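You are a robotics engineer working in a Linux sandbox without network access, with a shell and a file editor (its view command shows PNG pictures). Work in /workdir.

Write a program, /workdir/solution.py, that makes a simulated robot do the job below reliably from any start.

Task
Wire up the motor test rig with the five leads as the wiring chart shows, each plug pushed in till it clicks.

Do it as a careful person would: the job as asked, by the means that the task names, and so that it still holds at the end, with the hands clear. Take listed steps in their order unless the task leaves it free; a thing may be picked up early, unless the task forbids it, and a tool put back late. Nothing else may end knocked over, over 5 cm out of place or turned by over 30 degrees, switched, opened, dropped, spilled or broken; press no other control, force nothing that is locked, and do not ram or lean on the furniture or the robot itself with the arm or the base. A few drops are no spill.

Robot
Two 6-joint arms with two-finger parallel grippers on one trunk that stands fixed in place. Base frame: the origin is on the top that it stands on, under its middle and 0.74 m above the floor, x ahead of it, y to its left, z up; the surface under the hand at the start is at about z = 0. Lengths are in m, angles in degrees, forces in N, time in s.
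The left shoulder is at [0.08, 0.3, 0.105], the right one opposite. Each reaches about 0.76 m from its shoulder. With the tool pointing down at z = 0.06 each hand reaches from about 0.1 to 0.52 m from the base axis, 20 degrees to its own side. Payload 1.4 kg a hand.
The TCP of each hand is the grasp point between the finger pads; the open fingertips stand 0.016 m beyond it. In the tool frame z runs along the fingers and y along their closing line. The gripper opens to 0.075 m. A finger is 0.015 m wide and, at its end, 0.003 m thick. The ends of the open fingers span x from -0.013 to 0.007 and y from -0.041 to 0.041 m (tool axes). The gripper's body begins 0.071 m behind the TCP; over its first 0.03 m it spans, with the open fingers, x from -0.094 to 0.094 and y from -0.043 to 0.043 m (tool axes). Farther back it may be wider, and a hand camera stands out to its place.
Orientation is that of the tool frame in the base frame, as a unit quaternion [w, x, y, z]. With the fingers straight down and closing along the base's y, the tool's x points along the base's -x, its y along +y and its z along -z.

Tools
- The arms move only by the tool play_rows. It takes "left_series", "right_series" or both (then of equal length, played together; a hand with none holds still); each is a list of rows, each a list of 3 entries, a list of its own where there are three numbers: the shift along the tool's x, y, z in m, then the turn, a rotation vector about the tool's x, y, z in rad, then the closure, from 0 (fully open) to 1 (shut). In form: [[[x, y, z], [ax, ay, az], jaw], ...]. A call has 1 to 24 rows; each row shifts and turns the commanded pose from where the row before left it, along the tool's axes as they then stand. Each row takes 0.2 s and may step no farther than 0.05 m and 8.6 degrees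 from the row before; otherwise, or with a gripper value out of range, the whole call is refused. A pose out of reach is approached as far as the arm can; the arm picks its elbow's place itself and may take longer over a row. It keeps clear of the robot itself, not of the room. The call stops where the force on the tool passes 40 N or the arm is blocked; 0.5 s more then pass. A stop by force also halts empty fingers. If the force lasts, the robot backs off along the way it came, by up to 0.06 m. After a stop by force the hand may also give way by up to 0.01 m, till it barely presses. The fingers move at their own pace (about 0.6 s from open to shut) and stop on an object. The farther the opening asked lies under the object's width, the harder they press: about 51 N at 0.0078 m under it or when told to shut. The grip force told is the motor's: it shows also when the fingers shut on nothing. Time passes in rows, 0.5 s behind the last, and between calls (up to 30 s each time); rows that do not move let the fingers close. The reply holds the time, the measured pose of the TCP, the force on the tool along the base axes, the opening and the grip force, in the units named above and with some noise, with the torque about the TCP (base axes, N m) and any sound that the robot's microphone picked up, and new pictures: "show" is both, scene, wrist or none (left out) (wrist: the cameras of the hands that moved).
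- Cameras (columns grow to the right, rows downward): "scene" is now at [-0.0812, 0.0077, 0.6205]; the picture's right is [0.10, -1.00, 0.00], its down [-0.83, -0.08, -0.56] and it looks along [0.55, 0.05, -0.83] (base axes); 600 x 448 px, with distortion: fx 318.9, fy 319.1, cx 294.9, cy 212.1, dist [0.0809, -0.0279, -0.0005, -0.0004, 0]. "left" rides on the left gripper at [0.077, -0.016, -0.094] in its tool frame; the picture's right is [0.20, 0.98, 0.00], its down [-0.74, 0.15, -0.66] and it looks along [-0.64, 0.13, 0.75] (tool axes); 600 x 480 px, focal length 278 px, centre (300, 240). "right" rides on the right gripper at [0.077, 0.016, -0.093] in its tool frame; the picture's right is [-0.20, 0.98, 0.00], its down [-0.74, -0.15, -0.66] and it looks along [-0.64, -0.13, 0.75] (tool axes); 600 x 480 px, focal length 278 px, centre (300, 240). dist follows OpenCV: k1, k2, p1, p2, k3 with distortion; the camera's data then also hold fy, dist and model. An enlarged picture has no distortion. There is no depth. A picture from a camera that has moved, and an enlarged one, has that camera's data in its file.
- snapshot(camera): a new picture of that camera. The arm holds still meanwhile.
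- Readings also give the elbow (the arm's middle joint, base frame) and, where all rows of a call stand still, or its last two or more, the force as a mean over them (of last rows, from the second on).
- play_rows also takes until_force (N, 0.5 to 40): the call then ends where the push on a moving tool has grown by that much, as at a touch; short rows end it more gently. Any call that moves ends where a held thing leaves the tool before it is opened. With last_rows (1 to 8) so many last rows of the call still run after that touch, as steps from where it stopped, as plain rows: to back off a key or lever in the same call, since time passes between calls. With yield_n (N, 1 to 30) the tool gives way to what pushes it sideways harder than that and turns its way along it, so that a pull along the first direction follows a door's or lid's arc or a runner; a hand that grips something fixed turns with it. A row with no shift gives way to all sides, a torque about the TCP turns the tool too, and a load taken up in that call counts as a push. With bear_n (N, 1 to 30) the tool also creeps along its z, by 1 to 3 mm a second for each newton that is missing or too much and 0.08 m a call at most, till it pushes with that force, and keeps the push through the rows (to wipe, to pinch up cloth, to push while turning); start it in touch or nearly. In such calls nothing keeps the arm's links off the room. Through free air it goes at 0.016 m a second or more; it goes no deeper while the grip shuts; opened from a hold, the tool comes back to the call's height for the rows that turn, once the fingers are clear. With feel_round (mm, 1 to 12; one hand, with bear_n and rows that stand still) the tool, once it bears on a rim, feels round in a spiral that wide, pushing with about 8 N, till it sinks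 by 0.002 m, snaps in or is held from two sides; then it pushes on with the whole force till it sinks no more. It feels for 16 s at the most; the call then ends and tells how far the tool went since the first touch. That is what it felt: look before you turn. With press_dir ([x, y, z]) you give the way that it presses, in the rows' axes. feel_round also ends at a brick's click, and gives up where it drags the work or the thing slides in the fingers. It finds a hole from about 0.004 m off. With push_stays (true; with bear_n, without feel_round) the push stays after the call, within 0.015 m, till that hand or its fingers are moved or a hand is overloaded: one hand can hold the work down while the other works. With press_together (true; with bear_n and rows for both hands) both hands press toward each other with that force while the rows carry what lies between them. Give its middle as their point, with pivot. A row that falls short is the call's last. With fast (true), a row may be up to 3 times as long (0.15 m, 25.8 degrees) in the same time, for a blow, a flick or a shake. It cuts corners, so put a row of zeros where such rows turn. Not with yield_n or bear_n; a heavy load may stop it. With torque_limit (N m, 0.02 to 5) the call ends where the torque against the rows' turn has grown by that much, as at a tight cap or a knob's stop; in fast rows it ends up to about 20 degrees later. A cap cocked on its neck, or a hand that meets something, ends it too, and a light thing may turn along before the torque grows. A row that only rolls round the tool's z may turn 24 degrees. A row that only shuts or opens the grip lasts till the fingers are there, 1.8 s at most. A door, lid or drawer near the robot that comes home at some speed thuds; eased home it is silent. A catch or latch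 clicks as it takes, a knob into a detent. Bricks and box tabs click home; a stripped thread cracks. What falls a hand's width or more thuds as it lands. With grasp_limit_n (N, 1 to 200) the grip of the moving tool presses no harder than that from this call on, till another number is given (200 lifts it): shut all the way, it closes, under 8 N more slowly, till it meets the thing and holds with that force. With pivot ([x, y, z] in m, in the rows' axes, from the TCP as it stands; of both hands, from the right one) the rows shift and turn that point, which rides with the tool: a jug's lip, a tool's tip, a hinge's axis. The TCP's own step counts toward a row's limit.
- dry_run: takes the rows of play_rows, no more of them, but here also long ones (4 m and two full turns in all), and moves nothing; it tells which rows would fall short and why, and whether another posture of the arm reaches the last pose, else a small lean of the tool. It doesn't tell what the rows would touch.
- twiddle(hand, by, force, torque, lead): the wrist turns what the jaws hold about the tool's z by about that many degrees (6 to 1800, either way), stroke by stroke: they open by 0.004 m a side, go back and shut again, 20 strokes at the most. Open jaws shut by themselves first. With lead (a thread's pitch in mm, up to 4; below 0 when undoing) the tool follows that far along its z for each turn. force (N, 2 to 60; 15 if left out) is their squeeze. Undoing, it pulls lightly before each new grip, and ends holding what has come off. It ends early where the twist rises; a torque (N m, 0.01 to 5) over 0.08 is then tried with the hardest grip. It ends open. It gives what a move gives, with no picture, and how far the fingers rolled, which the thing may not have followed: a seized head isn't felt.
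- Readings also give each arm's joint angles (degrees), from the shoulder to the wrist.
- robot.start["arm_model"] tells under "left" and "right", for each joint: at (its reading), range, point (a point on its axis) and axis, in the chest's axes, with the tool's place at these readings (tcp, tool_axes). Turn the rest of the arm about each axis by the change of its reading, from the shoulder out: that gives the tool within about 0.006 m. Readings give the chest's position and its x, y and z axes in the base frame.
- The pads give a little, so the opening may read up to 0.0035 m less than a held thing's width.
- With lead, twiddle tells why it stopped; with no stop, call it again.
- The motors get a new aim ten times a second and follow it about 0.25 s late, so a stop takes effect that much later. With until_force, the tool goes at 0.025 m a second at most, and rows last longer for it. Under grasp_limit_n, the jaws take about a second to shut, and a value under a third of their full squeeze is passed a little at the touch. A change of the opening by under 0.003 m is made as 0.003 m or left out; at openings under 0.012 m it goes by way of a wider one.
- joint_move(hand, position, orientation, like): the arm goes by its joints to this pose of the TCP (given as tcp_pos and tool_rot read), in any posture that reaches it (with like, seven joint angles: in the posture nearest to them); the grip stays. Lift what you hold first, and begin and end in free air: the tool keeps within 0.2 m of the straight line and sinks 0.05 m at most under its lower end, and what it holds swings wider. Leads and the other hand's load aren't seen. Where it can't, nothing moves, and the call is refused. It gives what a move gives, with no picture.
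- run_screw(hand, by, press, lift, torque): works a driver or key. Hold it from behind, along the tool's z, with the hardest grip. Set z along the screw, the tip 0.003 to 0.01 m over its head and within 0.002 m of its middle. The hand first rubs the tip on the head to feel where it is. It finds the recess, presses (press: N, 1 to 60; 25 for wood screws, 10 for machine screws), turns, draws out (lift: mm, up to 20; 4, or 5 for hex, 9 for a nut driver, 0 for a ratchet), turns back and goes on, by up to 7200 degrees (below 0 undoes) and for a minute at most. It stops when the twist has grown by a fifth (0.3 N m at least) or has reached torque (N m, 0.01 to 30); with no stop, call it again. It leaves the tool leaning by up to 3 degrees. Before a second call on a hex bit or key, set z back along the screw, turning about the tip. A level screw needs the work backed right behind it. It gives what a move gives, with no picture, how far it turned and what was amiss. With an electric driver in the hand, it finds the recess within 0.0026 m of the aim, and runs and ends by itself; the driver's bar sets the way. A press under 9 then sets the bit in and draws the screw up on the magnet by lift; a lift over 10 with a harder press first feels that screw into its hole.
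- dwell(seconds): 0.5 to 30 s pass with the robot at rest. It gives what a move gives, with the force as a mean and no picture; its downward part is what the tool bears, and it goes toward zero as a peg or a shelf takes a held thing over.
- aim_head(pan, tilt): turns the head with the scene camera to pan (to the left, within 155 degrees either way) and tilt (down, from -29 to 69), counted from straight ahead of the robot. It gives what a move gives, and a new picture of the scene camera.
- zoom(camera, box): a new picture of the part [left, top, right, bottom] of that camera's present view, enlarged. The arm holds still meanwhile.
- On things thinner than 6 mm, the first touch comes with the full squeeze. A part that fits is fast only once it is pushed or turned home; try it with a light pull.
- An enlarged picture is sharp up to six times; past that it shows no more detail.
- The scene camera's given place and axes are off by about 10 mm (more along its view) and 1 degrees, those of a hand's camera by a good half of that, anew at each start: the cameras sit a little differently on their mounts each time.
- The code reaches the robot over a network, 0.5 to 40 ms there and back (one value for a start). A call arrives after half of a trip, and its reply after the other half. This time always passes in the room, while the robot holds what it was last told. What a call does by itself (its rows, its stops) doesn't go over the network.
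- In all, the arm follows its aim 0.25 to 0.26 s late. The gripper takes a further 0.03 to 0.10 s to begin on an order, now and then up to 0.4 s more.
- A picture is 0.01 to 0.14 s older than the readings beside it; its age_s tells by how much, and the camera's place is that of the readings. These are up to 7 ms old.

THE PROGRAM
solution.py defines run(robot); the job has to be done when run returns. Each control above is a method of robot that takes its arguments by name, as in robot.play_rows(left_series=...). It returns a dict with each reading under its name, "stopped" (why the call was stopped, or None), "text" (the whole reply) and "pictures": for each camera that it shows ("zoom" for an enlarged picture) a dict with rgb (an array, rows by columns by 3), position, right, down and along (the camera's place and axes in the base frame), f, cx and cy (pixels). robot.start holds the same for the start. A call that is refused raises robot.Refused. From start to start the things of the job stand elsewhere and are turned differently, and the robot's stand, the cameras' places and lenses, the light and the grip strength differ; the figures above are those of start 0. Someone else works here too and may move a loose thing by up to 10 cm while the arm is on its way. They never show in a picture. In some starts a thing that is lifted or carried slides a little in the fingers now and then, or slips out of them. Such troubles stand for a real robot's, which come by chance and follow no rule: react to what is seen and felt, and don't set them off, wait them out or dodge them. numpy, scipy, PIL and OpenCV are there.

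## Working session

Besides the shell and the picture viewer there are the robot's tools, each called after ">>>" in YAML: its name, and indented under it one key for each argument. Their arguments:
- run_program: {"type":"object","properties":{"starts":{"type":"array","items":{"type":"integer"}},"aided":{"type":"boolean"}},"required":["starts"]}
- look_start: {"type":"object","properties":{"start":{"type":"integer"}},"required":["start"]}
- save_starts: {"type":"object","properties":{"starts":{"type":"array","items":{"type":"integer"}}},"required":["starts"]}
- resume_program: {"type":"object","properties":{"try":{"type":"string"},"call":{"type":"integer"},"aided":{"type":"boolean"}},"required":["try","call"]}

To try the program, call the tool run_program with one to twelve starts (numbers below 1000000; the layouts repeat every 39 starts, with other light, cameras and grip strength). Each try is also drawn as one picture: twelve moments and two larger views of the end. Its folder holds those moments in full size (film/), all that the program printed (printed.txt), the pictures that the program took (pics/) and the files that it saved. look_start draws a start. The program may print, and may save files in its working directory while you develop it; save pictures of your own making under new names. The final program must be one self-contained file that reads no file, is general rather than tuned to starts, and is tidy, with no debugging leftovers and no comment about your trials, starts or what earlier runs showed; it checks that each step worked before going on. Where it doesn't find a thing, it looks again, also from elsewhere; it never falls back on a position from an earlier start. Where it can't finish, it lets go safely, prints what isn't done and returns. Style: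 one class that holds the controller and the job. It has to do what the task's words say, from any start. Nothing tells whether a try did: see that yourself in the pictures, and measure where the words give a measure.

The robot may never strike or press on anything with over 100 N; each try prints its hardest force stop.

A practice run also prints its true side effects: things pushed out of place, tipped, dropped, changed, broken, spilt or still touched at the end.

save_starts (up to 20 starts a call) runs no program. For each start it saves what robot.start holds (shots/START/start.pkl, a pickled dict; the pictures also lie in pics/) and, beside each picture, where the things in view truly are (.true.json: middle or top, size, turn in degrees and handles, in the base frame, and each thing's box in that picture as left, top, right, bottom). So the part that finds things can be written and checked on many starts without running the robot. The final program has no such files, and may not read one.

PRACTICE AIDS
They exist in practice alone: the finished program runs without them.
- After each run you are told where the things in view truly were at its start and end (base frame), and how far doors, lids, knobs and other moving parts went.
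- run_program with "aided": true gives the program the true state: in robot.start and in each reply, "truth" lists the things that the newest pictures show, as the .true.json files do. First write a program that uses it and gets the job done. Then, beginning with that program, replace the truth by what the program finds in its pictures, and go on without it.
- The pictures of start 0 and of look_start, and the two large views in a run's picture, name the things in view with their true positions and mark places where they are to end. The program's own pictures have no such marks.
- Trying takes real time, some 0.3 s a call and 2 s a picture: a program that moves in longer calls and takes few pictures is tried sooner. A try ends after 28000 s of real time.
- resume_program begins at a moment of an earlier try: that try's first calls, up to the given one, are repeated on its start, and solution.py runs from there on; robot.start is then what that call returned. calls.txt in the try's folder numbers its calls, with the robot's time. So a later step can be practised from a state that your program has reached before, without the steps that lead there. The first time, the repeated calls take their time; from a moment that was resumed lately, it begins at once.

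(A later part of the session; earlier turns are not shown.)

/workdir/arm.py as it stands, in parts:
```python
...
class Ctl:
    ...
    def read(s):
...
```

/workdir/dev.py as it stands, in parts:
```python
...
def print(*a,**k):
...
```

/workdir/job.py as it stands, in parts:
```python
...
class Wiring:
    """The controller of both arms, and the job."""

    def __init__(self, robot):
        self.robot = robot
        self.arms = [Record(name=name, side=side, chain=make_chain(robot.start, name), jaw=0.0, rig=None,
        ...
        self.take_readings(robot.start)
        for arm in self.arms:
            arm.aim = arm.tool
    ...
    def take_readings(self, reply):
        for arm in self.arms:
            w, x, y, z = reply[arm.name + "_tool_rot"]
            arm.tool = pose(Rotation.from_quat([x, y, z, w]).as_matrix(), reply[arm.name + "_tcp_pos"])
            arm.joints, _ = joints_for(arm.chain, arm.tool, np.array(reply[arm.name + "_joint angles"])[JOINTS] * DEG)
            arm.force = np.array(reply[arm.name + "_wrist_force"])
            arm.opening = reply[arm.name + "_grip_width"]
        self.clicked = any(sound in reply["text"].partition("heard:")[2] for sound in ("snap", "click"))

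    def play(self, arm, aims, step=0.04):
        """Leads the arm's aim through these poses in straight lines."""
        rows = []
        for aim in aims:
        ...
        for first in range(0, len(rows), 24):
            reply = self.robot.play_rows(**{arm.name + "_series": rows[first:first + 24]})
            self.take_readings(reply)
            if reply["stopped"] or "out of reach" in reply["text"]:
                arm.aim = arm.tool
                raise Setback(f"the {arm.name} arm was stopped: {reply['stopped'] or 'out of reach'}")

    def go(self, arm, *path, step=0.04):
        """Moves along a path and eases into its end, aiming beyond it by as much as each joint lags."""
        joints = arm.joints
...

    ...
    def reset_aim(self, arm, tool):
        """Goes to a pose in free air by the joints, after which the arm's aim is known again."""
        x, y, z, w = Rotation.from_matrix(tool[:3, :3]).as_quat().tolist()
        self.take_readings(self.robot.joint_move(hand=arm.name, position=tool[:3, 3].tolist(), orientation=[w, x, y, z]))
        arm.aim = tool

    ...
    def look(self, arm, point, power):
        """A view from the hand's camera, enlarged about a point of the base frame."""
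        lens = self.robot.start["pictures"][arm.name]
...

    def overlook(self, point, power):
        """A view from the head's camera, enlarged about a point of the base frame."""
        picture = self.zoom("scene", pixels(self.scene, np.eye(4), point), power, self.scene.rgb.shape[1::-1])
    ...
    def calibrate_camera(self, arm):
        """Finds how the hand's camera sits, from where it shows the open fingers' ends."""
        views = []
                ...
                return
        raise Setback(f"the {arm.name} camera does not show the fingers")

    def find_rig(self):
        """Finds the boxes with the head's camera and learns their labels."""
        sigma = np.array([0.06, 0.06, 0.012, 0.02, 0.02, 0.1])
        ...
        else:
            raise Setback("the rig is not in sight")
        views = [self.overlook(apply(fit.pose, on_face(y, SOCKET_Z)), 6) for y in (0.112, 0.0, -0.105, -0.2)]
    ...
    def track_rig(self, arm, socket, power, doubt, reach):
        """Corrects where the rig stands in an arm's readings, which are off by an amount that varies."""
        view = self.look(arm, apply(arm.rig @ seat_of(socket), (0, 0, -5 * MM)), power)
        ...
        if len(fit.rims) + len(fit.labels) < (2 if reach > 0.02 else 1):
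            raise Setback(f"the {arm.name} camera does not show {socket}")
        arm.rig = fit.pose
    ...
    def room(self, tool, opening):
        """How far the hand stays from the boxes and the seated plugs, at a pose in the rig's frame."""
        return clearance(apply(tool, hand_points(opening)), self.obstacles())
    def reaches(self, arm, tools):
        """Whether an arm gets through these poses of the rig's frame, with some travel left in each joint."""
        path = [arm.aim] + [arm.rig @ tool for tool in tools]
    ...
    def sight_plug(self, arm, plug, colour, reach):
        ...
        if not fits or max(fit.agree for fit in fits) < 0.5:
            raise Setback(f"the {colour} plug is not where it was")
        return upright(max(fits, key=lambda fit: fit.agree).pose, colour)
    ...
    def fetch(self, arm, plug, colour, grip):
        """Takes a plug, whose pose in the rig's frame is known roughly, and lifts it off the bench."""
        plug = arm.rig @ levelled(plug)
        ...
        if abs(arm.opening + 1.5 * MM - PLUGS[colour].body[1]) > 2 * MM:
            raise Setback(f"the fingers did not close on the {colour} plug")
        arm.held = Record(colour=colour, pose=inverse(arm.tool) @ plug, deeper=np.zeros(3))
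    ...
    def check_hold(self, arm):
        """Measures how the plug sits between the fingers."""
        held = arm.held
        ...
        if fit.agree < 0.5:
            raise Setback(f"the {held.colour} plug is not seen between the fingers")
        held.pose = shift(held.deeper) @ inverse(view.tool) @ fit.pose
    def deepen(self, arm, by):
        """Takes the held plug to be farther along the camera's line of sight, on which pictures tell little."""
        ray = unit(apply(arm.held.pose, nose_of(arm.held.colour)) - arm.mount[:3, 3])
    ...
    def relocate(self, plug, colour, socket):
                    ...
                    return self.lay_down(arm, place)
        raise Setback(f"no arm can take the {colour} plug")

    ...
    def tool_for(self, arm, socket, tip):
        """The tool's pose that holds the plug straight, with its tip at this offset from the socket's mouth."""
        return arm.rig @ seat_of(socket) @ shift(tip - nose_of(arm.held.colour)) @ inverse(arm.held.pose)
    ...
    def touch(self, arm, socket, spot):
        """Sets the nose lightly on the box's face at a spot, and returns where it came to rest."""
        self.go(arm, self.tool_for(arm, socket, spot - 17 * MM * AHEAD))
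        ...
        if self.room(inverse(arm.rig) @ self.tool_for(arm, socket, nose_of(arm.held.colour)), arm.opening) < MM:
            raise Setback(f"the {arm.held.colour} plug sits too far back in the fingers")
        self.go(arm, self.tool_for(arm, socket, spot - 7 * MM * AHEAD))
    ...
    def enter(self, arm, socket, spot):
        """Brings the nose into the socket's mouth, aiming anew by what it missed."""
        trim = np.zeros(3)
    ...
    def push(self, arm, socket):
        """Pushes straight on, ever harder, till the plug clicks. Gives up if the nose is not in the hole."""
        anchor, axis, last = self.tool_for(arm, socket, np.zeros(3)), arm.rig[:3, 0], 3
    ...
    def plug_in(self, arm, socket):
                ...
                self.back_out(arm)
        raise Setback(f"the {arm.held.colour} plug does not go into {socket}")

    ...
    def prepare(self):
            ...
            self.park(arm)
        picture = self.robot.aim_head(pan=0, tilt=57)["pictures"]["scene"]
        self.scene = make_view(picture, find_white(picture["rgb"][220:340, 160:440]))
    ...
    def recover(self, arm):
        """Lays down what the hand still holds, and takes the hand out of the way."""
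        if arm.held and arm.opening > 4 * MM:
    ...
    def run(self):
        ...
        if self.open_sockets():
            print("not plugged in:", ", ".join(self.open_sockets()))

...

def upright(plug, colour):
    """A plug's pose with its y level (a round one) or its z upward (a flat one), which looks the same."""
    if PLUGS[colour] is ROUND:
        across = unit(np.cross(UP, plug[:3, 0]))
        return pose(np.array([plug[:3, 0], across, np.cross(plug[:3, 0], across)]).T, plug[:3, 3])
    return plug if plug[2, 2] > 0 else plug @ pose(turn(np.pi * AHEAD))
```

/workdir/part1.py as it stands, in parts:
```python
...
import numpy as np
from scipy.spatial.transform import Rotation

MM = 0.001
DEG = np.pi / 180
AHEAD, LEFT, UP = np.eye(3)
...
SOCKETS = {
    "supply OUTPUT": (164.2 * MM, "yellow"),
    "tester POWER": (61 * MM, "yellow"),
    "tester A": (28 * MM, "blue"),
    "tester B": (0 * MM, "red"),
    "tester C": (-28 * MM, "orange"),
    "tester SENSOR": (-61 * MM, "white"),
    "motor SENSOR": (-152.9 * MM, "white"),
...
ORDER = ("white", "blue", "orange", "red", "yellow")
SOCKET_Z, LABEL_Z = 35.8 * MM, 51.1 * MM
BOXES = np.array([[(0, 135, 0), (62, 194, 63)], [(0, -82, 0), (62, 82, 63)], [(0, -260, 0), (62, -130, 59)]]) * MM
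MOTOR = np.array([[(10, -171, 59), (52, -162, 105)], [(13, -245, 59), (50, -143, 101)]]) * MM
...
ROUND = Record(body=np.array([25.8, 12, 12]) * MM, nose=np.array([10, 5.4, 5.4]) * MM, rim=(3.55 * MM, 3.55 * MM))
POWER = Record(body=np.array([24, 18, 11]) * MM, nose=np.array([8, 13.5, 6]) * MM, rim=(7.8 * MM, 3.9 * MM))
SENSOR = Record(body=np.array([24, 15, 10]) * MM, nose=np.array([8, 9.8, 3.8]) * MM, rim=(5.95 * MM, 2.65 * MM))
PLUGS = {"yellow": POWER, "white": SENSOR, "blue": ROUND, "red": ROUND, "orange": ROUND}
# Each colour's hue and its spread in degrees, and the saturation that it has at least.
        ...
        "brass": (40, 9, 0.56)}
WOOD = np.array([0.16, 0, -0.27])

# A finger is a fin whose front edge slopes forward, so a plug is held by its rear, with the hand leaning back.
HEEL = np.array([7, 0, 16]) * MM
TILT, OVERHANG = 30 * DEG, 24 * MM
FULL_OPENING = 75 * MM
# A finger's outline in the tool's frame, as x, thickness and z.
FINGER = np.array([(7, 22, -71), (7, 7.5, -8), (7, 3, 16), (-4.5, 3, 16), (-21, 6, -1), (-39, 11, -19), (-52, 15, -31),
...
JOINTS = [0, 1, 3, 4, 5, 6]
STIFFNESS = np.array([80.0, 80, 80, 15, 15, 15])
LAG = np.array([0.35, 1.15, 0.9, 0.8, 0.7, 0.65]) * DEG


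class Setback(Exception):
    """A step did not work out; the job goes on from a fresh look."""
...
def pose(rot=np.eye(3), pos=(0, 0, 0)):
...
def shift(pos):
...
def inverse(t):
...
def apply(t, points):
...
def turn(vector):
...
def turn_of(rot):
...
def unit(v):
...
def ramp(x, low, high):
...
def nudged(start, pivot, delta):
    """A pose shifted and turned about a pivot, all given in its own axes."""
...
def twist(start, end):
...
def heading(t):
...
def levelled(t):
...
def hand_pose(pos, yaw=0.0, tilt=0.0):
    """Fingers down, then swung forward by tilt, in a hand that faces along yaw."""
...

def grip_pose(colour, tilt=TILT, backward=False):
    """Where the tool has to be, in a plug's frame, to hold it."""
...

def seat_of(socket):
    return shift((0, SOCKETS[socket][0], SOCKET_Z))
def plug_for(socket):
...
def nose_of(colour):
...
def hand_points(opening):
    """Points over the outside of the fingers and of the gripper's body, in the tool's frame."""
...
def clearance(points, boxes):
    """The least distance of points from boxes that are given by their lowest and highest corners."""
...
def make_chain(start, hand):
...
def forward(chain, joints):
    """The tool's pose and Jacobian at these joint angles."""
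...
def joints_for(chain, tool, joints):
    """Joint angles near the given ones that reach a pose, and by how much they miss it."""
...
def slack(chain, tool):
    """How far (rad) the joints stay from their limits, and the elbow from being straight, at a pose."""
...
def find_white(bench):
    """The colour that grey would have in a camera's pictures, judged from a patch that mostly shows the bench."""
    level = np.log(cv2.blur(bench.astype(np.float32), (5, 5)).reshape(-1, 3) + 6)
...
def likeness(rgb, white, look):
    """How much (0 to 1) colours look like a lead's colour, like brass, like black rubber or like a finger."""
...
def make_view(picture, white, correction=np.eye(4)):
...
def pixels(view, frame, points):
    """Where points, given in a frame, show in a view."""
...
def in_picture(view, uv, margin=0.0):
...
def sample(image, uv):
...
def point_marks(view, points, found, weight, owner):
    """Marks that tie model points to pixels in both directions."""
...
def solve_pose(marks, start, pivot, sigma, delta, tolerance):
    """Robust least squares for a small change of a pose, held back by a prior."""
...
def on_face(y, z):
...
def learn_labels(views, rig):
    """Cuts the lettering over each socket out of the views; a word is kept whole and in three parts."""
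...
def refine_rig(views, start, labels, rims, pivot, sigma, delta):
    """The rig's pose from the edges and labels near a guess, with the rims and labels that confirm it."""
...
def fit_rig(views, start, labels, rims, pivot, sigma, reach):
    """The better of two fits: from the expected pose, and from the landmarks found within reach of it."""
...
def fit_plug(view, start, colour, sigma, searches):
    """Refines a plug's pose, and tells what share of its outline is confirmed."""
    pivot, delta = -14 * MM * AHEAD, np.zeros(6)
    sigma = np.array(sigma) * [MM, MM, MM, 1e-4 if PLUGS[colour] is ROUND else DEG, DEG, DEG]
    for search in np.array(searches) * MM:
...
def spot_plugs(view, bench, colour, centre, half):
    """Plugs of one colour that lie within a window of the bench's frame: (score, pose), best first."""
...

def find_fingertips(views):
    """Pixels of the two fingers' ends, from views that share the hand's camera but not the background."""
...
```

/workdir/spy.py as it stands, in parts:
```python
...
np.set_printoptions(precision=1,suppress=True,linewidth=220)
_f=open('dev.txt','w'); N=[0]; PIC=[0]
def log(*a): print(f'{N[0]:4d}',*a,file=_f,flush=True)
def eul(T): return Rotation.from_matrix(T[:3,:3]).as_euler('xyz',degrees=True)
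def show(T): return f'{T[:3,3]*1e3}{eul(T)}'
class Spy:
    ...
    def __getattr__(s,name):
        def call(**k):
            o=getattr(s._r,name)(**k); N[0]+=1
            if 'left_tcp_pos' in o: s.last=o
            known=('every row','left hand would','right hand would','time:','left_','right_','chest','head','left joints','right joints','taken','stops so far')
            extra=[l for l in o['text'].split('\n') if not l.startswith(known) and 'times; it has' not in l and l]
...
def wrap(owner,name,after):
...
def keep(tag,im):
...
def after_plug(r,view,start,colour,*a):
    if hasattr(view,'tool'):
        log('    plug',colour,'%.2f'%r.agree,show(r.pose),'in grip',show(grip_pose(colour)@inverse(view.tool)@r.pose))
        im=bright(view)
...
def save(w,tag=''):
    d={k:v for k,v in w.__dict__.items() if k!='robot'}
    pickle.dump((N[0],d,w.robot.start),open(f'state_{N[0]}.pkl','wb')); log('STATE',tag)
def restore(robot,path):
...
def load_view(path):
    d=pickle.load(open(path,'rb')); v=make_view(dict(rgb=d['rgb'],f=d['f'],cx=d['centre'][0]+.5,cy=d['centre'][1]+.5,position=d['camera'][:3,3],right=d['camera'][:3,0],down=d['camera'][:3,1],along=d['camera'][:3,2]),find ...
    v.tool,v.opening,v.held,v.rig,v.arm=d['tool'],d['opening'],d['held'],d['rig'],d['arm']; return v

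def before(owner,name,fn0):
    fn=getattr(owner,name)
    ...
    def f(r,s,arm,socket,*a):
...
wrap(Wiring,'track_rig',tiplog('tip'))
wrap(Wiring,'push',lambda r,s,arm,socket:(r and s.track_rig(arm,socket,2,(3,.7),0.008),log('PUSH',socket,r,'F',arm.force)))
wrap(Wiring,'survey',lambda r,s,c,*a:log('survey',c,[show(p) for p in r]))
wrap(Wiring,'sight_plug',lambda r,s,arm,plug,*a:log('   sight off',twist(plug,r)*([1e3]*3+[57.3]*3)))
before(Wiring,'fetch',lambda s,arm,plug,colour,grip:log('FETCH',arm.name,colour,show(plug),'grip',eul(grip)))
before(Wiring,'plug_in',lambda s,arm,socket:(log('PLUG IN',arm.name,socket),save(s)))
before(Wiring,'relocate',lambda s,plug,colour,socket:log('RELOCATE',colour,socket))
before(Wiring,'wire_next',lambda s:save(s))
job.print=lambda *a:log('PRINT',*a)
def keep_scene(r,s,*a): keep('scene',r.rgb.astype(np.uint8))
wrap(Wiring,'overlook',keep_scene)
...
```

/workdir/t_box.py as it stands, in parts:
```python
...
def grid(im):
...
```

```bash
cd /workdir && python3 - <<'E'
s=open('part1.py').read()
s=s.replace('''HEEL = np.array([7, 0, 16]) * MM
TILT, OVERHANG = 30 * DEG, 24 * MM
FULL_OPENING = 75 * MM
''','''# A grip tells where along the plug the fingers' heel goes, whether the hand faces its nose (1) or its cord, and the lean.
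HEEL = np.array([7, 0, 16]) * MM
GRIPS = [Record(heel=heel * MM, way=way, tilt=tilt * DEG, on_cord=heel < -30)
         for heel, way in ((-24, 1), (-2, -1), (-13, 1), (-13, -1), (-50, 1), (-38, -1), (-68, 1), (-56, -1))
         for tilt in (30, 15, 0)]
REAR_GRIP = GRIPS[0]
FULL_OPENING, LEEWAY = 75 * MM, 13 * MM
''')
s=s.replace('''WOOD = np.array([0.16, 0, -0.27])
''','''WOOD = np.array([0.16, 0, -0.27])
# A cord's length, how far apart a lead's ends may be before one drags the other, and how near before they cross.
CORD, SPAN, ABREAST = 325 * MM, 195 * MM, 35 * MM
''')
s=s.replace('''LAG = np.array([0.35, 1.15, 0.9, 0.8, 0.7, 0.65]) * DEG
''','''LAG = np.array([0.35, 1.15, 0.9, 0.8, 0.7, 0.65]) * DEG
# An elbow that stays farther behind its aim than this counts as blocked.
ELBOW, ELBOW_GIVE = 2, 5.6 * DEG
''')
a=s.index('def grip_pose('); b=s.index('def seat_of(')
s=s[:a]+'''def on_edge(plug):
    return abs(plug[2, 1]) > 0.7


def section(plug, colour):
    """A plug's width and height as it lies."""
    return PLUGS[colour].body[[2, 1] if on_edge(plug) else [1, 2]]


def grip_pose(plug, colour, grip=REAR_GRIP):
    """Where the tool has to be to hold a plug. It follows the plug's slope as far as the hand stays off the bench."""
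    slope = 0.0 if grip.on_cord else np.arcsin(plug[2, 0])
    heel = apply(levelled(plug) @ pose(turn(-slope * LEFT)), (grip.heel, 0, -section(plug, colour)[1] / 2))
    tilt = np.clip(grip.tilt + grip.way * slope, 0, REAR_GRIP.tilt + 4 * DEG)
    return hand_pose(heel, heading(plug) + np.pi * (grip.way < 0), tilt) @ shift(-HEEL)


'''+s[b:]
a=s.index('def find_fingertips(')
s=s[:a]+'''def upright(plug, colour):
    """A plug's pose with its y level (a round one) or its z upward (a flat one), which looks the same."""
    if PLUGS[colour] is ROUND:
        across = unit(np.cross(UP, plug[:3, 0]))
        return pose(np.array([plug[:3, 0], across, np.cross(plug[:3, 0], across)]).T, plug[:3, 3])
    return plug if plug[2, 2] > 0 else plug @ pose(turn(np.pi * AHEAD))


def fit_spot(view, spot, colour, sigma, searches):
    """Fits a plug that was spotted on the bench; a flat one may also stand on its edge."""
    fit = fit_plug(view, spot, colour, sigma, searches)
    _, width, height = PLUGS[colour].body
    if width > height and fit.agree < 0.9:
        other = fit_plug(view, spot @ pose(turn(np.pi / 2 * AHEAD), (width - height) / 2 * UP), colour, sigma, searches)
        fit = other if other.agree > fit.agree + 0.08 else fit
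    return fit


def best_fit(view, start, colour, sigma):
    """Fits a plug from a few guesses round the expected pose, till one is well confirmed."""
    best = None
    for offset in np.array([(0, 0, 0), (3, 0, 1), (-3, 0, -1), (0, 0, 2), (0, 0, -2), (0, 2, 0), (0, -2, 0)]) * MM:
        fit = fit_plug(view, start @ shift(offset), colour, sigma, (2.5, 2, 1.5, 1, 0.7, 0.5))
        best = fit if best is None or fit.agree > best.agree else best
        if best.agree > 0.9:
            break
    return best


def loose_plugs(view, rig, colour, centre, least):
    """The plugs of one colour that lie in a view, outside the boxes: (quality, pose in the rig's frame)."""
    found = []
    for score, spot in spot_plugs(view, rig, colour, centre, (0.22, 0.22)):
        fit = fit_spot(view, spot, colour, (3, 3, 2, 3, 3, 10), (3, 2, 1.5, 1))
        plug = upright(inverse(rig) @ fit.pose, colour)
        middle = apply(plug, MIDDLE)
        if min(score - 0.25, fit.agree) > least and clearance(middle[None], BOXES) > 0 and middle[0] < 0.16:
            found.append((score + fit.agree, plug))
    return found


def distinct(found, count):
    """The best few of some rated plugs, each taken once, from left to right."""
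    plugs = []
    for _, plug in sorted(found, key=lambda f: -f[0]):
        if all(np.linalg.norm(apply(plug, MIDDLE) - apply(other, MIDDLE)) > 0.011 for other in plugs):
            plugs.append(plug)
    return sorted(plugs[:count], key=lambda plug: -apply(plug, -0.04 * AHEAD)[1])


def trace_lead(views, rig, colour, hanging):
    """The places (x, y) before the boxes where a lead shows. One that hangs from a socket slopes down to the bench."""
    x, y = np.meshgrid(np.arange(-0.33, -0.004, MM), np.arange(-0.45, 0.42, MM))
    z = 3 * MM + hanging * (SOCKET_Z - 3 * MM) * ramp(x, -0.16, -0.04)
    votes, seen = np.zeros((2, *x.shape))
    for view in views:
        uv = pixels(view, rig, np.stack([x, y, z], -1))
        inside = in_picture(view, uv)
        votes += likeness(sample(view.soft, uv), view.white, colour) * inside
        seen += inside
    mask = cv2.morphologyEx((votes > 0.5 * seen).astype(np.uint8), cv2.MORPH_OPEN, np.ones((3, 3)))
    _, regions, stats, _ = cv2.connectedComponentsWithStats(mask)
    return np.stack([x, y], -1)[(mask > 0) & (stats[regions, cv2.CC_STAT_AREA] > 40)]


def shows_plug(view, plug, colour):
    """Whether a view has a plug's colour where that plug would be."""
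    uv = pixels(view, plug, np.outer(np.arange(-21, -2, 2) * MM, AHEAD))
    return likeness(sample(view.soft, uv[None]), view.white, colour).mean() > 0.35


'''+s[a:]
s=s.replace('''PLUGS = {"yellow": POWER''','''MIDDLE = -13 * MM * AHEAD
PLUGS = {"yellow": POWER''')
s=s.replace('''    pivot, delta = -14 * MM * AHEAD, np.zeros(6)
    sigma = np.array(sigma)''','''    pivot, delta = MIDDLE, np.zeros(6)
    sigma = np.array(sigma)''')
s=s.replace('from scipy.spatial.transform import Rotation','from scipy.spatial import cKDTree\nfrom scipy.spatial.transform import Rotation')
s+='''

# Keeping cords and plugs out of each other's way, all seen from above in the rig's frame

def along(plug, xs):
    """Points on the axis of a plug, or of each of many."""
    return plug[..., None, :2, 3] + np.array(xs)[:, None] * plug[..., None, :2, 0]


def sockets_of(colour):
    return [socket for socket in SOCKETS if SOCKETS[socket][1] == colour]


def wired_course(colour):
    """Where a lead hangs once both its plugs are in."""
    left, right = (SOCKETS[socket][0] for socket in sockets_of(colour))
    depth = 0.46 * np.sqrt(CORD ** 2 - (left - right) ** 2)
    t = np.linspace(0, 1, 120)
    loop = np.stack([-0.033 - 4 * depth * t * (1 - t), left + (right - left) * t * t * (3 - 2 * t)], 1)
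    return np.vstack([loop, *(along(seat_of(socket), -0.033 * t[::10]) for socket in sockets_of(colour))])


def crowding(plug, colour, points, grip=REAR_GRIP, margin=0.0):
    """How much (0 to 1) the points of other leads are in the way of the fingers that would take a plug."""
    probes = along(plug, grip.heel + grip.way * np.array([-2, 6, 14]) * MM)
    gap = cKDTree(np.vstack([points, (1, 1)])).query(probes)[0].min(-1) - PLUGS[colour].body[1] / 2
    return ramp(gap - margin, 13 * MM, 6 * MM)


def strain(plug, other):
    """By how much two plugs of a lead are too far apart to leave each other lying."""
    return np.maximum(np.linalg.norm(along(plug, [-0.09]) - along(other, [-0.09]), axis=-1)[..., 0] - SPAN, 0)


def crossing(plug, other, side):
    """By how much a plug fails to stay on its side (1 for left) of its lead's other one."""
    return np.maximum(ABREAST - side * (along(plug, [-0.02]) - along(other, [-0.02]))[..., 0, 1], 0)
'''
open('part1.py','w').write(s)
E
cat > part2.py <<'E'


class Wiring:
    """The controller of both arms, and the job."""

    def __init__(self, robot):
        self.robot, self.heard = robot, ""
        self.arms = [Record(name=name, side=side, chain=make_chain(robot.start, name), jaw=0.0, sag=np.zeros(6), lag=LAG,
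                            correction=np.eye(4), white=None, rig=None, held=None, astray=False)
                     for name, side in (("left", 1), ("right", -1))]
        self.take_readings(robot.start)
        for arm in self.arms:
            arm.aim = arm.tool
            arm.mount = inverse(arm.tool) @ make_view(robot.start["pictures"][arm.name], None).camera
        self.scene, self.rig, self.labels, self.seated = None, None, [], set()
        self.leads = [Record(colour=colour, plugs=[], trace=None, hops=0, setbacks=0, missed=[]) for colour in ORDER]

    # Readings and moves

    def call(self, control, **arguments):
        try:
            reply = getattr(self.robot, control)(**arguments)
        except self.robot.Refused as refusal:
            raise Setback(f"{control} was refused: {refusal}") from refusal
        self.heard += "".join(line for line in reply["text"].splitlines() if line.startswith("heard:"))
        return reply

    def take_readings(self, reply):
        for arm in self.arms:
            w, x, y, z = reply[arm.name + "_tool_rot"]
            arm.tool = pose(Rotation.from_quat([x, y, z, w]).as_matrix(), reply[arm.name + "_tcp_pos"])
            arm.joints, _ = joints_for(arm.chain, arm.tool, np.array(reply[arm.name + "_joint angles"])[JOINTS] * DEG)
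            arm.force = np.array(reply[arm.name + "_wrist_force"])
            arm.opening = reply[arm.name + "_grip_width"]

    def play(self, arm, aims, step=0.04):
        """Leads the arm's aim through these poses in straight lines."""
        rows = []
        for aim in aims:
            change = inverse(arm.aim) @ aim
            spin = turn_of(change[:3, :3])
            count = int(max(np.linalg.norm(change[:3, 3]) / step, np.linalg.norm(spin) / (8 * DEG))) + 1
            rows += [[(turn(spin * k / count).T @ change[:3, 3] / count).tolist(), (spin / count).tolist(), arm.jaw]
                     for k in range(count)]
            arm.aim = aim
        for first in range(0, len(rows), 24):
            reply = self.call("play_rows", **{arm.name + "_series": rows[first:first + 24]})
            self.take_readings(reply)
            if reply["stopped"] or "out of reach" in reply["text"]:
                arm.aim, arm.astray = arm.tool, True
                raise Setback(f"the {arm.name} arm was stopped: {reply['stopped'] or 'out of reach'}")

    def go(self, arm, *path, step=0.04):
        """Moves along a path and eases into its end, aiming beyond it by as much as each joint lags."""
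        joints = arm.joints
        for tool in path:
            before, (joints, _) = joints, joints_for(arm.chain, tool, joints)
        way, old = joints - before, arm.joints
        sense = np.tanh(way / (0.15 * DEG))
        aim = joints + arm.sag + sense * arm.lag
        length = np.linalg.norm(twist(forward(arm.chain, before)[0], path[-1]) * (1, 1, 1, 0.2, 0.2, 0.2))
        shares = [left / length for left in np.array([24, 12, 5, 1.5]) * MM if left < length] + [0]
        self.play(arm, [*path[:-1], *(forward(arm.chain, aim - share * way)[0] for share in shares)], step)
        if np.linalg.norm(arm.force) < 4 and apply(arm.tool, HEEL)[2] > 0.02 and not arm.astray:
            moved = (abs(way) > 0.4 * DEG) & (abs(arm.joints - old) > 0.2 * DEG)
            short = np.clip(joints - arm.joints, -DEG, DEG) * moved
            arm.sag = arm.sag + 0.45 * short
            arm.lag = np.clip(arm.lag + 0.2 * sense * short, 0.4 * LAG, 1.8 * LAG)

    def set_opening(self, arm, opening):
        arm.jaw = float(max(1 - opening / FULL_OPENING, 0))
        self.play(arm, [arm.aim] * 3)

    def reset_aim(self, arm, tool):
        """Goes to a pose in free air by the joints, after which the arm's aim is known again."""
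        x, y, z, w = Rotation.from_matrix(tool[:3, :3]).as_quat().tolist()
        self.take_readings(self.call("joint_move", hand=arm.name, position=tool[:3, 3].tolist(), orientation=[w, x, y, z]))
        arm.aim, arm.astray = tool, False

    def park(self, arm):
        home = hand_pose((0.27, arm.side * 0.47, 0.2), arm.side * 30 * DEG, 25 * DEG)
        if np.linalg.norm(arm.tool[:3, 3] - home[:3, 3]) > 0.03:
            self.go(arm, shift(max(0.15 - arm.tool[2, 3], 0) * UP) @ arm.tool, home)
        if arm.astray:
            self.reset_aim(arm, home)

    # Looking

    def zoom(self, camera, uv, power, size):
        half = np.array(size) / power / 2
        uv = np.clip(uv, half, size - half)
        return self.call("zoom", camera=camera, box=np.concatenate([uv - half, uv + half]).tolist())["pictures"]["zoom"]

    def look(self, arm, point, power):
        """A view from the hand's camera, enlarged about a point of the base frame."""
        lens = self.robot.start["pictures"][arm.name]
        cam = apply(inverse(arm.tool @ arm.mount), point)
        uv = cam[:2] / max(cam[2], 0.01) * lens["f"] + (lens["cx"], lens["cy"])
        picture = self.zoom(arm.name, uv, power, lens["rgb"].shape[1::-1])
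        view = make_view(picture, arm.white, arm.correction)
        view.tool, view.opening = view.camera @ inverse(arm.mount), arm.opening
        return view

    def overlook(self, point, power):
        """A view from the head's camera, enlarged about a point of the base frame."""
        picture = self.zoom("scene", pixels(self.scene, np.eye(4), point), power, self.scene.rgb.shape[1::-1])
        return make_view(picture, self.scene.white)

    def calibrate_camera(self, arm):
        """Finds how the hand's camera sits, from where it shows the open fingers' ends."""
        views = []
        for k in range(6):
            self.go(arm, hand_pose((0.25 - 0.012 * k, arm.side * (0.27 - 0.035 * (k % 3)), 0.13), 0, 5 * DEG))
            views.append(self.look(arm, apply(arm.tool, HEEL - 10 * MM * UP), 2))
            arm.white = views[-1].white = find_white(views[0].rgb[:200])
            tips = find_fingertips(views[-2:]) if k else None
            if tips is None:
                continue
            view = views[-2]
            ends = HEEL + np.array([[-0.3, -1.5, -0.3], [-0.3, 1.5, -0.3]]) * MM + np.outer((-0.5, 0.5), view.opening * LEFT)
            marks = point_marks(view, ends, tips, np.full(2, 4.0), np.zeros(2))
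            eye, sigma = arm.mount[:3, 3], np.array([8 * MM] * 3 + [0.5 * DEG] * 3)
            delta = solve_pose([marks], view.tool, eye, sigma, np.zeros(6), 100)
            if (abs(delta) < 3.5 * sigma).all():
                mount = inverse(nudged(np.eye(4), eye, delta)) @ arm.mount
                arm.correction, arm.mount = inverse(arm.mount) @ mount, mount
                return
        raise Setback(f"the {arm.name} camera does not show the fingers")

    def find_rig(self):
        """Finds the boxes with the head's camera and learns their labels."""
        sigma = np.array([0.06, 0.06, 0.012, 0.02, 0.02, 0.1])
        ahead = [self.overlook((0.39, y, 0.03), 3) for y in (0.17, -0.02, -0.2)]
        guesses = sorted(itertools.product((0.39, 0.33, 0.45), np.arange(-0.15, 0.26, 0.05)),
                         key=lambda g: np.hypot(3 * (g[0] - 0.39), g[1] - 0.06))
        for x, y in guesses:
            fit = fit_rig(ahead, shift((x, y, 0)), [], SOCKETS, np.zeros(3), sigma, 0.045)
            if len(fit.rims) >= 7:
                break
        else:
            raise Setback("the rig is not in sight")
        views = [self.overlook(apply(fit.pose, on_face(y, SOCKET_Z)), 6) for y in (0.112, 0.0, -0.105, -0.2)]
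        self.rig = refine_rig(views, fit.pose, [], SOCKETS, np.zeros(3), sigma, np.zeros(6)).pose
        self.labels = learn_labels(views, self.rig)
        for arm in self.arms:
            arm.rig = shift(-self.rig[2, 3] * UP) @ levelled(self.rig)

    def open_sockets(self, colour=None):
        return [socket for socket in (sockets_of(colour) if colour else SOCKETS) if socket not in self.seated]

    def track_rig(self, arm, socket, power, doubt, reach):
        """Corrects where the rig stands in an arm's readings, which are off by an amount that varies."""
        view = self.look(arm, apply(arm.rig @ seat_of(socket), (0, 0, -5 * MM)), power)
        sigma = np.repeat(doubt, 3) * np.repeat((MM, DEG), 3)
        fit = fit_rig([view], arm.rig, self.labels, self.open_sockets(), seat_of(socket)[:3, 3], sigma, reach)
        if len(fit.rims) + len(fit.labels) < (2 if reach > 0.02 else 1):
            raise Setback(f"the {arm.name} camera does not show {socket}")
        arm.rig = fit.pose

    def survey(self):
        """Looks which plugs are in their sockets, where the others lie, and where the cords run."""
        centres = [(-0.1, y) for y in (0.17, -0.03, -0.25)]
        views = [self.overlook(apply(self.rig, (*centre, 0)), 2.6) for centre in centres]
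        self.seated = {s for s in self.seated if any(shows_plug(v, self.rig @ seat_of(s), SOCKETS[s][1]) for v in views)}
        for lead in self.leads:
            count = len(self.open_sockets(lead.colour))
            lead.trace = trace_lead(views, self.rig, lead.colour, hanging=count < 2)
            lead.plugs = distinct([found for view, centre in zip(views, centres) if count
                                   for found in loose_plugs(view, self.rig, lead.colour, centre, 0.45)], count)

    def search(self, lead):
        """Looks again for a lead's plugs, more closely with the head's camera and then with the hands' cameras."""
        count = len(self.open_sockets(lead.colour))
        found = [(9, plug) for plug in lead.plugs]
        for arm, y in itertools.product((None, "hand"), (-0.1, 0.08, -0.28, 0.26)):
            centre = (-0.12, y)
            if arm:
                arm = self.arms_for(y)[0]
                tool = hand_pose((-0.1, y, 0.15), 0, 5 * DEG)
                if not self.reaches(arm, [tool]):
                    continue
                self.go(arm, arm.rig @ tool)
                found += loose_plugs(self.look(arm, apply(arm.rig, (*centre, 0)), 1.1), arm.rig, lead.colour, centre, 0.35)
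                self.park(arm)
            else:
                found += loose_plugs(self.overlook(apply(self.rig, (*centre, 0)), 3.5), self.rig, lead.colour, centre, 0.35)
            lead.plugs = distinct(found, count)
            if len(lead.plugs) == count:
                return

    # Planning

    def room(self, tool, opening):
        """How far the hand stays from the boxes and the seated plugs, at a pose in the rig's frame."""
        plugs = [apply(seat_of(s), plug_for(s).body * [[-1.4, -0.5, -0.5], [0, 0.5, 0.5]]) for s in self.seated]
        return clearance(apply(tool, hand_points(opening)), np.array([*BOXES, *MOTOR, *plugs]))

    def reaches(self, arm, tools):
        """Whether an arm gets through these poses of the rig's frame, with some travel left in each joint."""
        path = [arm.aim] + [arm.rig @ tool for tool in tools]
        if any(slack(arm.chain, tool) < 5 * DEG for tool in path[1:]):
            return False
        changes = [inverse(a) @ b for a, b in zip(path, path[1:])]
        rows = [[change[:3, 3].tolist(), turn_of(change[:3, :3]).tolist(), arm.jaw] for change in changes]
        return "short" not in self.call("dry_run", **{arm.name + "_series": rows})["text"]

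    def can_go_down(self, arm, tool, colour):
        """Whether a hand can come down to a pose on the bench, also if it turns out to be a little nearer."""
        nearer = shift(-12 * MM * AHEAD) @ tool
        return (self.room(tool, PLUGS[colour].body[1] + LEEWAY) > 4 * MM
                and self.reaches(arm, [shift(0.13 * UP) @ tool, shift(0.06 * UP) @ nearer, nearer]))

    def arms_for(self, y):
        return sorted(self.arms, key=lambda arm: -arm.side * apply(self.rig, y * LEFT)[1])

    def arm_for(self, lead, plug, socket):
        """An arm that can take a plug by its rear and put it in; after setbacks the other arm gets its turn."""
        seat = grip_pose(seat_of(socket), lead.colour)
        arms = self.arms_for((plug[1, 3] + SOCKETS[socket][0]) / 2)
        for arm in arms[::-1] if lead.setbacks % 3 == 2 else arms:
            if (self.can_go_down(arm, grip_pose(levelled(plug), lead.colour), lead.colour)
                    and self.reaches(arm, [shift((-0.06, 0, 0.035)) @ seat, seat])):
                return arm
        return None

    def other_cords(self, lead):
        return np.vstack([other.trace for other in self.leads if other is not lead])

    def ends_of(self, lead):
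        """A lead's loose plugs, each with its socket, its side and its partner's pose: left goes to left."""
        sockets = sockets_of(lead.colour)
        ends = dict(zip(self.open_sockets(lead.colour), lead.plugs))
        poses = [ends.get(socket, seat_of(socket)) for socket in sockets]
        return [Record(lead=lead, plug=ends[socket], socket=socket, side=1 - 2 * k, partner=poses[1 - k],
                       other_seat=seat_of(sockets[1 - k])) for k, socket in enumerate(sockets) if socket in ends]

    def choose_lead(self, leads):
        """The first lead of the order in which the cords, lying or wired, get least in the way of the plugs."""
        def precedence_cost(first, second):
            blocked = sum(crowding(plug, first.colour, second.trace) for plug in first.plugs)
            covered = sum(crowding(plug, second.colour, wired_course(first.colour), margin=5 * MM) for plug in second.plugs)
            return 2 * blocked + covered

        def reluctance(lead):
            count = len(self.open_sockets(lead.colour))
            return 0.3 * lead.setbacks + 3 * (len(lead.plugs) < count) - 1.5 * (count == 1 or lead.hops > 0)

        cost = {(a.colour, b.colour): precedence_cost(a, b) for a, b in itertools.permutations(leads, 2)}
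        return min(itertools.permutations(leads), key=lambda order: reluctance(order[0]) + sum(
            cost[a.colour, b.colour] for a, b in itertools.combinations(order, 2)))[0]

    def places_for(self, end, keep_off, hop):
        """Places on the bench for a plug, best first: clear of cords, and within its own cord's reach.

        A hop is to take the plug past its partner's socket, so that the partner can go in without dragging it.
        """
        colour = end.lead.colour
        x, y, yaw = (grid.ravel() for grid in np.meshgrid(
            np.arange(-0.215, -0.03, 0.012), np.arange(-0.33, 0.27, 0.01), np.arange(-4, 5) * 25 * DEG))
        places = np.tile(np.eye(4), (len(x), 1, 1))
        places[:, :3, :3] = turn(np.outer(yaw, UP))
        places[:, :3, 3] = np.stack([x, y, 0 * x + PLUGS[colour].body[2] / 2], 1)
        cords = np.vstack([self.other_cords(end.lead), along(end.partner, np.arange(-0.06, 0.01, 0.004))])
        cost = (2 * crowding(places, colour, cords, margin=4 * MM) + crowding(places, colour, cords, margin=10 * MM)
                + 2 * crowding(places, colour, keep_off, margin=9 * MM) + 0.5 * crowding(places, colour, cords, GRIPS[12])
                + strain(places, end.partner) / 0.05 + crossing(places, end.partner, end.side) / 0.02
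                + hop * (strain(places, end.other_seat) / 0.04 + crossing(places, end.other_seat, end.side) / 0.04)
                + np.hypot(x - end.plug[0, 3], y - end.plug[1, 3]) / 0.4 + (yaw / (80 * DEG)) ** 2 + ramp(x, -0.15, -0.3))
        for _ in range(40):
            k = cost.argmin()
            yield places[k]
            cost[(np.hypot(x - x[k], y - y[k]) < 0.025) & (yaw == yaw[k])] = np.inf

    def grips_for(self, end):
        """The grips that may serve to move a plug, best first."""
        cords = self.other_cords(end.lead)
        return sorted(GRIPS, key=lambda grip: 2 * crowding(end.plug, end.lead.colour, cords, grip) + 0.7 * grip.on_cord
                      + 0.6 * sum(missed.heel == grip.heel for missed in end.lead.missed) + 0.01 * GRIPS.index(grip))

    # Fetching a plug

    def sight_plug(self, arm, plug, colour):
        """Finds a lying plug with the hand's camera, near where it is expected."""
        view = self.look(arm, apply(plug, MIDDLE), 2.5)
        bench = shift(-section(plug, colour)[1] / 2 * UP) @ levelled(plug)
        fits = [fit_spot(view, spot, colour, (6, 6, 6, 8, 6, 12), (4, 3, 2, 1.5, 1, 0.7))
                for _, spot in spot_plugs(view, bench, colour, MIDDLE[:2], (0.07, 0.07))
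                if np.linalg.norm(twist(spot, plug)[:2]) < 0.04 and spot[:3, 0] @ plug[:3, 0] > 0.7]
        fits = [fit for fit in fits if fit.agree > 0.45]
        if not fits:
            raise Setback(f"the {colour} plug is not where it was")
        best = max(fits, key=lambda fit: fit.agree - abs((inverse(plug) @ fit.pose)[1, 3]) / 0.05)
        return upright(best.pose, colour)

    def follow_plug(self, arm, plug, colour):
        fit = best_fit(self.look(arm, apply(plug, MIDDLE), 4), plug, colour, (4, 4, 4, 3, 3, 4))
        if fit.agree < 0.4:
            raise Setback(f"the {colour} plug is not where it was")
        return upright(fit.pose, colour)

    def fetch(self, arm, end, grip):
        """Takes a plug, whose pose in the rig's frame is known roughly, and lifts it off the bench."""
        colour, plug = end.lead.colour, arm.rig @ end.plug
        end.lead.missed.append(grip)
        arm.jaw = float(1 - (PLUGS[colour].body[1] + LEEWAY) / FULL_OPENING)
        self.go(arm, *(shift(z * UP) @ grip_pose(plug, colour, grip) for z in (0.13, 0.06)))
        plug = self.sight_plug(arm, plug, colour)
        self.go(arm, shift(0.014 * UP) @ grip_pose(plug, colour, grip))
        plug = self.follow_plug(arm, plug, colour)
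        for z in (0, -1.5 * MM):
            self.go(arm, shift(z * UP) @ grip_pose(plug, colour, grip), step=0.01)
            plug = self.follow_plug(arm, plug, colour)
            if arm.tool[2, 3] - grip_pose(plug, colour, grip)[2, 3] < 2 * MM:
                break
        self.set_opening(arm, 0)
        if abs(arm.opening + 1.5 * MM - (5 * MM if grip.on_cord else section(plug, colour)[0])) > 2.2 * MM:
            raise Setback(f"the fingers did not close on the {colour} plug")
        arm.held = Record(end=end, colour=colour, pose=inverse(arm.tool) @ plug, deeper=np.zeros(3))
        back = np.clip(apply(inverse(arm.rig) @ plug, nose_of(colour))[0] + 0.055, 0, 0.04) * -arm.rig[:3, 0]
        self.go(arm, shift(0.6 * back + 0.015 * UP) @ arm.tool, shift(back + 0.055 * UP) @ arm.tool, step=0.025)
        end.lead.missed.clear()

    def check_hold(self, arm):
        """Measures how the plug sits between the fingers."""
        held = arm.held
        view = self.look(arm, apply(arm.tool @ held.pose, MIDDLE), 4.5)
        axis = unit(held.pose[:3, 0] * (1, 0, 1))
        start = pose(np.array([axis, LEFT, np.cross(axis, LEFT)]).T, (held.pose[:3, 3] - held.deeper) * (1, 0, 1))
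        fit = best_fit(view, view.tool @ start, held.colour, (3, 0.5, 3, 0.7, 4, 0.7))
        if fit.agree < 0.5:
            raise Setback(f"the {held.colour} plug is not seen between the fingers")
        held.pose = shift(held.deeper) @ inverse(view.tool) @ fit.pose

    def deepen(self, arm, by):
        """Takes the held plug to be farther along the camera's line of sight, on which pictures tell little."""
        ray = unit(apply(arm.held.pose, nose_of(arm.held.colour)) - arm.mount[:3, 3])
        arm.held.deeper = arm.held.deeper + by * ray
        arm.held.pose = shift(by * ray) @ arm.held.pose

    def lay_down(self, arm, tool):
        """Lowers the held plug to the bench, with the tool at a pose of the rig's frame, and lets go."""
        tool = arm.rig @ tool
        self.go(arm, shift(max(tool[2, 3] + 0.055 - arm.tool[2, 3], 0) * UP) @ arm.tool, shift(0.055 * UP) @ tool,
                shift(3 * MM * UP) @ tool, step=0.03)
        self.let_go(arm)

    def let_go(self, arm):
        arm.held = None
        self.set_opening(arm, arm.opening + LEEWAY)
        self.go(arm, shift(0.035 * UP - 0.008 * arm.rig[:3, 0]) @ arm.tool)

    def drop_off(self, arm, end, grip, places):
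        """The tool's pose for the first of these places where the arm can leave a plug for plugging in."""
        colour, fallback = end.lead.colour, None
        rolls = np.array((-48, 48) if on_edge(end.plug) and not grip.on_cord else (0,)) * DEG
        for place, roll in itertools.product(places, rolls[::-1] if end.lead.hops % 4 > 1 else rolls):
            tool = shift(abs(roll) * 0.011 * UP) @ place @ pose(turn(roll * AHEAD)) @ grip_pose(np.eye(4), colour, grip)
            if apply(tool, hand_points(0.03))[:, 2].min() > -6 * MM and self.can_go_down(arm, tool, colour):
                if self.arm_for(end.lead, place, end.socket):
                    return tool
                fallback = tool if fallback is None else fallback
        return fallback

    def relocate(self, end, keep_off=np.zeros((0, 2)), hop=False):
        """Moves a plug to a better place on the bench; one that stands on its edge is tipped over on the way."""
        colour = end.lead.colour
        places = list(self.places_for(end, keep_off, hop))
        for grip, arm in itertools.product(self.grips_for(end), self.arms_for((end.plug[1, 3] + places[0][1, 3]) / 2)):
            if self.can_go_down(arm, grip_pose(end.plug, colour, grip), colour):
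                tool = self.drop_off(arm, end, grip, places)
                if tool is not None:
                    self.fetch(arm, end, grip)
                    return self.lay_down(arm, tool)
        raise Setback(f"no arm can take the {colour} plug")

    # Plugging in

    def tool_for(self, arm, socket, tip):
        """The tool's pose that holds the plug straight, with its tip at this offset from the socket's mouth."""
        return arm.rig @ seat_of(socket) @ shift(tip - nose_of(arm.held.colour)) @ inverse(arm.held.pose)

    def tip_of(self, arm, socket):
        return apply(inverse(arm.rig @ seat_of(socket)) @ arm.tool @ arm.held.pose, nose_of(arm.held.colour))

    def tip_jacobian(self, arm):
        """How the joints move the held plug's tip, in the rig's axes, and how they turn it."""
        tool, jacobian = forward(arm.chain, arm.joints)
        lever = tool[:3, :3] @ apply(arm.held.pose, nose_of(arm.held.colour))
        return np.vstack([arm.rig[:3, :3].T @ (jacobian[:3] + np.cross(jacobian[3:].T, lever).T), jacobian[3:]])

    def bear(self, arm, steps):
        """Plays steps: a tool pose, a forward force at the tip, and the way (1 or -1) that the tip is to go.

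        The joints are springs, so each is aimed beyond its place by what it needs to give that force.
        A force that would be too much for the elbow leans downward, along the forearm.
        """
        jacobian = self.tip_jacobian(arm)
        onward, (ahead, _, up) = np.linalg.solve(jacobian, np.eye(6)[0]), jacobian[:3] / STIFFNESS
        joints, aims = arm.joints, []
        for tool, force, way in steps:
            before, (joints, _) = joints, joints_for(arm.chain, tool, joints)
            give = arm.sag + np.tanh((joints - before + way * onward * MM) / (0.1 * DEG)) * arm.lag + force * ahead
            excess = give[ELBOW] - np.clip(give[ELBOW], -ELBOW_GIVE, ELBOW_GIVE)
            aims.append(forward(arm.chain, joints + give - excess / up[ELBOW] * up)[0])
        self.play(arm, aims)

    def touch(self, arm, socket, spot):
        """Sets the nose lightly on the box's face at a spot, and returns where it came to rest."""
        self.go(arm, self.tool_for(arm, socket, spot - 17 * MM * AHEAD))
        self.track_rig(arm, socket, 2, (4, 0.7), 0.012)
        self.check_hold(arm)
        if self.room(inverse(arm.rig) @ self.tool_for(arm, socket, nose_of(arm.held.colour)), arm.opening) < MM:
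            raise Setback(f"the {arm.held.colour} plug sits too far back in the fingers")
        self.go(arm, self.tool_for(arm, socket, spot - 7 * MM * AHEAD))
        self.track_rig(arm, socket, 2, (2, 0.7), 0.008)
        self.bear(arm, [(self.tool_for(arm, socket, spot + x * MM * AHEAD), force, 1)
                        for x, force in ((-3, 0), (-1, 0), (0, 0), (0.5, 1), (0.5, 2), (0.5, 2))])
        self.track_rig(arm, socket, 2, (2, 0.7), 0.008)
        self.deepen(arm, np.clip(-self.tip_of(arm, socket)[0], -4 * MM, 4 * MM))
        return self.tip_of(arm, socket)

    def enter(self, arm, socket, spot):
        """Brings the nose into the socket's mouth, aiming anew by what it missed."""
        trim = np.zeros(3)
        for _ in range(5):
            miss = (self.touch(arm, socket, spot + trim) - spot) * (0, 1, 1)
            if np.linalg.norm(miss) < 1.7 * MM:
                return True
            trim -= 0.4 * np.clip(miss, -3 * MM, 3 * MM)
            self.back_out(arm)
        return False

    def push(self, arm, socket):
        """Pushes straight on, ever harder, till the plug clicks. Gives up if the nose is not in the hole."""
        anchor, axis, last = self.tool_for(arm, socket, np.zeros(3)), arm.rig[:3, 0], 3
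        start = apply(anchor @ arm.held.pose, nose_of(arm.held.colour))
        self.heard = ""
        for force in (11, 17, 21, 23, 25, 27):
            depth = (apply(arm.tool @ arm.held.pose, nose_of(arm.held.colour)) - start) @ axis
            tool = shift(axis * (depth + MM)) @ anchor
            try:
                self.bear(arm, [(tool, f, 1) for f in (*np.linspace(last, force, 4)[1:], force)])
                if not self.clicked():
                    self.track_rig(arm, socket, 2, (3, 0.7), 0.008)
            except Setback:
                if not self.clicked():
                    raise
            tip, last = self.tip_of(arm, socket), force
            if self.clicked() or tip[0] < (force - 14) * 0.15 * MM or np.hypot(*tip[1:]) > 3 * MM:
                break
        return self.clicked()

    def clicked(self):
        return "snap" in self.heard or "click" in self.heard

    def back_out(self, arm):
        tool, axis = arm.tool, arm.rig[:3, 0]
        self.bear(arm, [(shift(-k * MM * axis) @ tool, 0, -1) for k in (0, 0, 2, 5, 9, 14, 20, 26)])

    def plug_in(self, arm, socket):
        self.check_hold(arm)
        self.go(arm, shift(0.01 * UP) @ arm.tool, self.tool_for(arm, socket, np.array([-0.05, 0, 0.035])),
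                self.tool_for(arm, socket, np.array([-0.042, 0, 0.015])))
        self.track_rig(arm, socket, 1.3, (15, 3), 0.04)
        for spot in np.array([(0, 0, 0.5), (0, 0, 1.5), (0, 0, -0.7), (0, 0, 0.5)]) * MM:
            if self.enter(arm, socket, spot):
                if self.push(arm, socket):
                    self.seated.add(socket)
                    arm.held = None
                    self.play(arm, [forward(arm.chain, arm.joints + arm.sag)[0]] * 2)
                    return self.let_go(arm)
                self.back_out(arm)
        raise Setback(f"the {arm.held.colour} plug does not go into {socket}")

    # The job

    def prepare(self):
        for arm in self.arms:
            self.reset_aim(arm, hand_pose((0.3, arm.side * 0.29, 0.15), 0, 5 * DEG))
            self.calibrate_camera(arm)
            self.park(arm)
        picture = self.call("aim_head", pan=0, tilt=57)["pictures"]["scene"]
        self.scene = make_view(picture, find_white(picture["rgb"][220:340, 160:440]))
        self.find_rig()
        for arm, socket in zip(self.arms, ("tester A", "tester SENSOR")):
            self.go(arm, arm.rig @ seat_of(socket) @ hand_pose((-0.08, 0, 0.07), 0, 20 * DEG))
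            self.track_rig(arm, socket, 1.3, (15, 3), 0.045)
            self.park(arm)

    def advance(self, lead):
        """Does a lead's next step: one plug goes into its socket, or to a better place on the bench."""
        colour, cords = lead.colour, self.other_cords(lead)
        if len(lead.plugs) < len(self.open_sockets(colour)):
            self.search(lead)
        if len(lead.plugs) < len(self.open_sockets(colour)):
            raise Setback(f"a {colour} plug is not in sight")
        course = wired_course(colour)
        for end in (end for other in self.leads if other is not lead for end in self.ends_of(other)):
            if crowding(end.plug, end.lead.colour, course, margin=3 * MM) > 0.5 and lead.setbacks < 3:
                if crowding(end.plug, end.lead.colour, self.other_cords(end.lead)) < 0.5 and not end.lead.missed:
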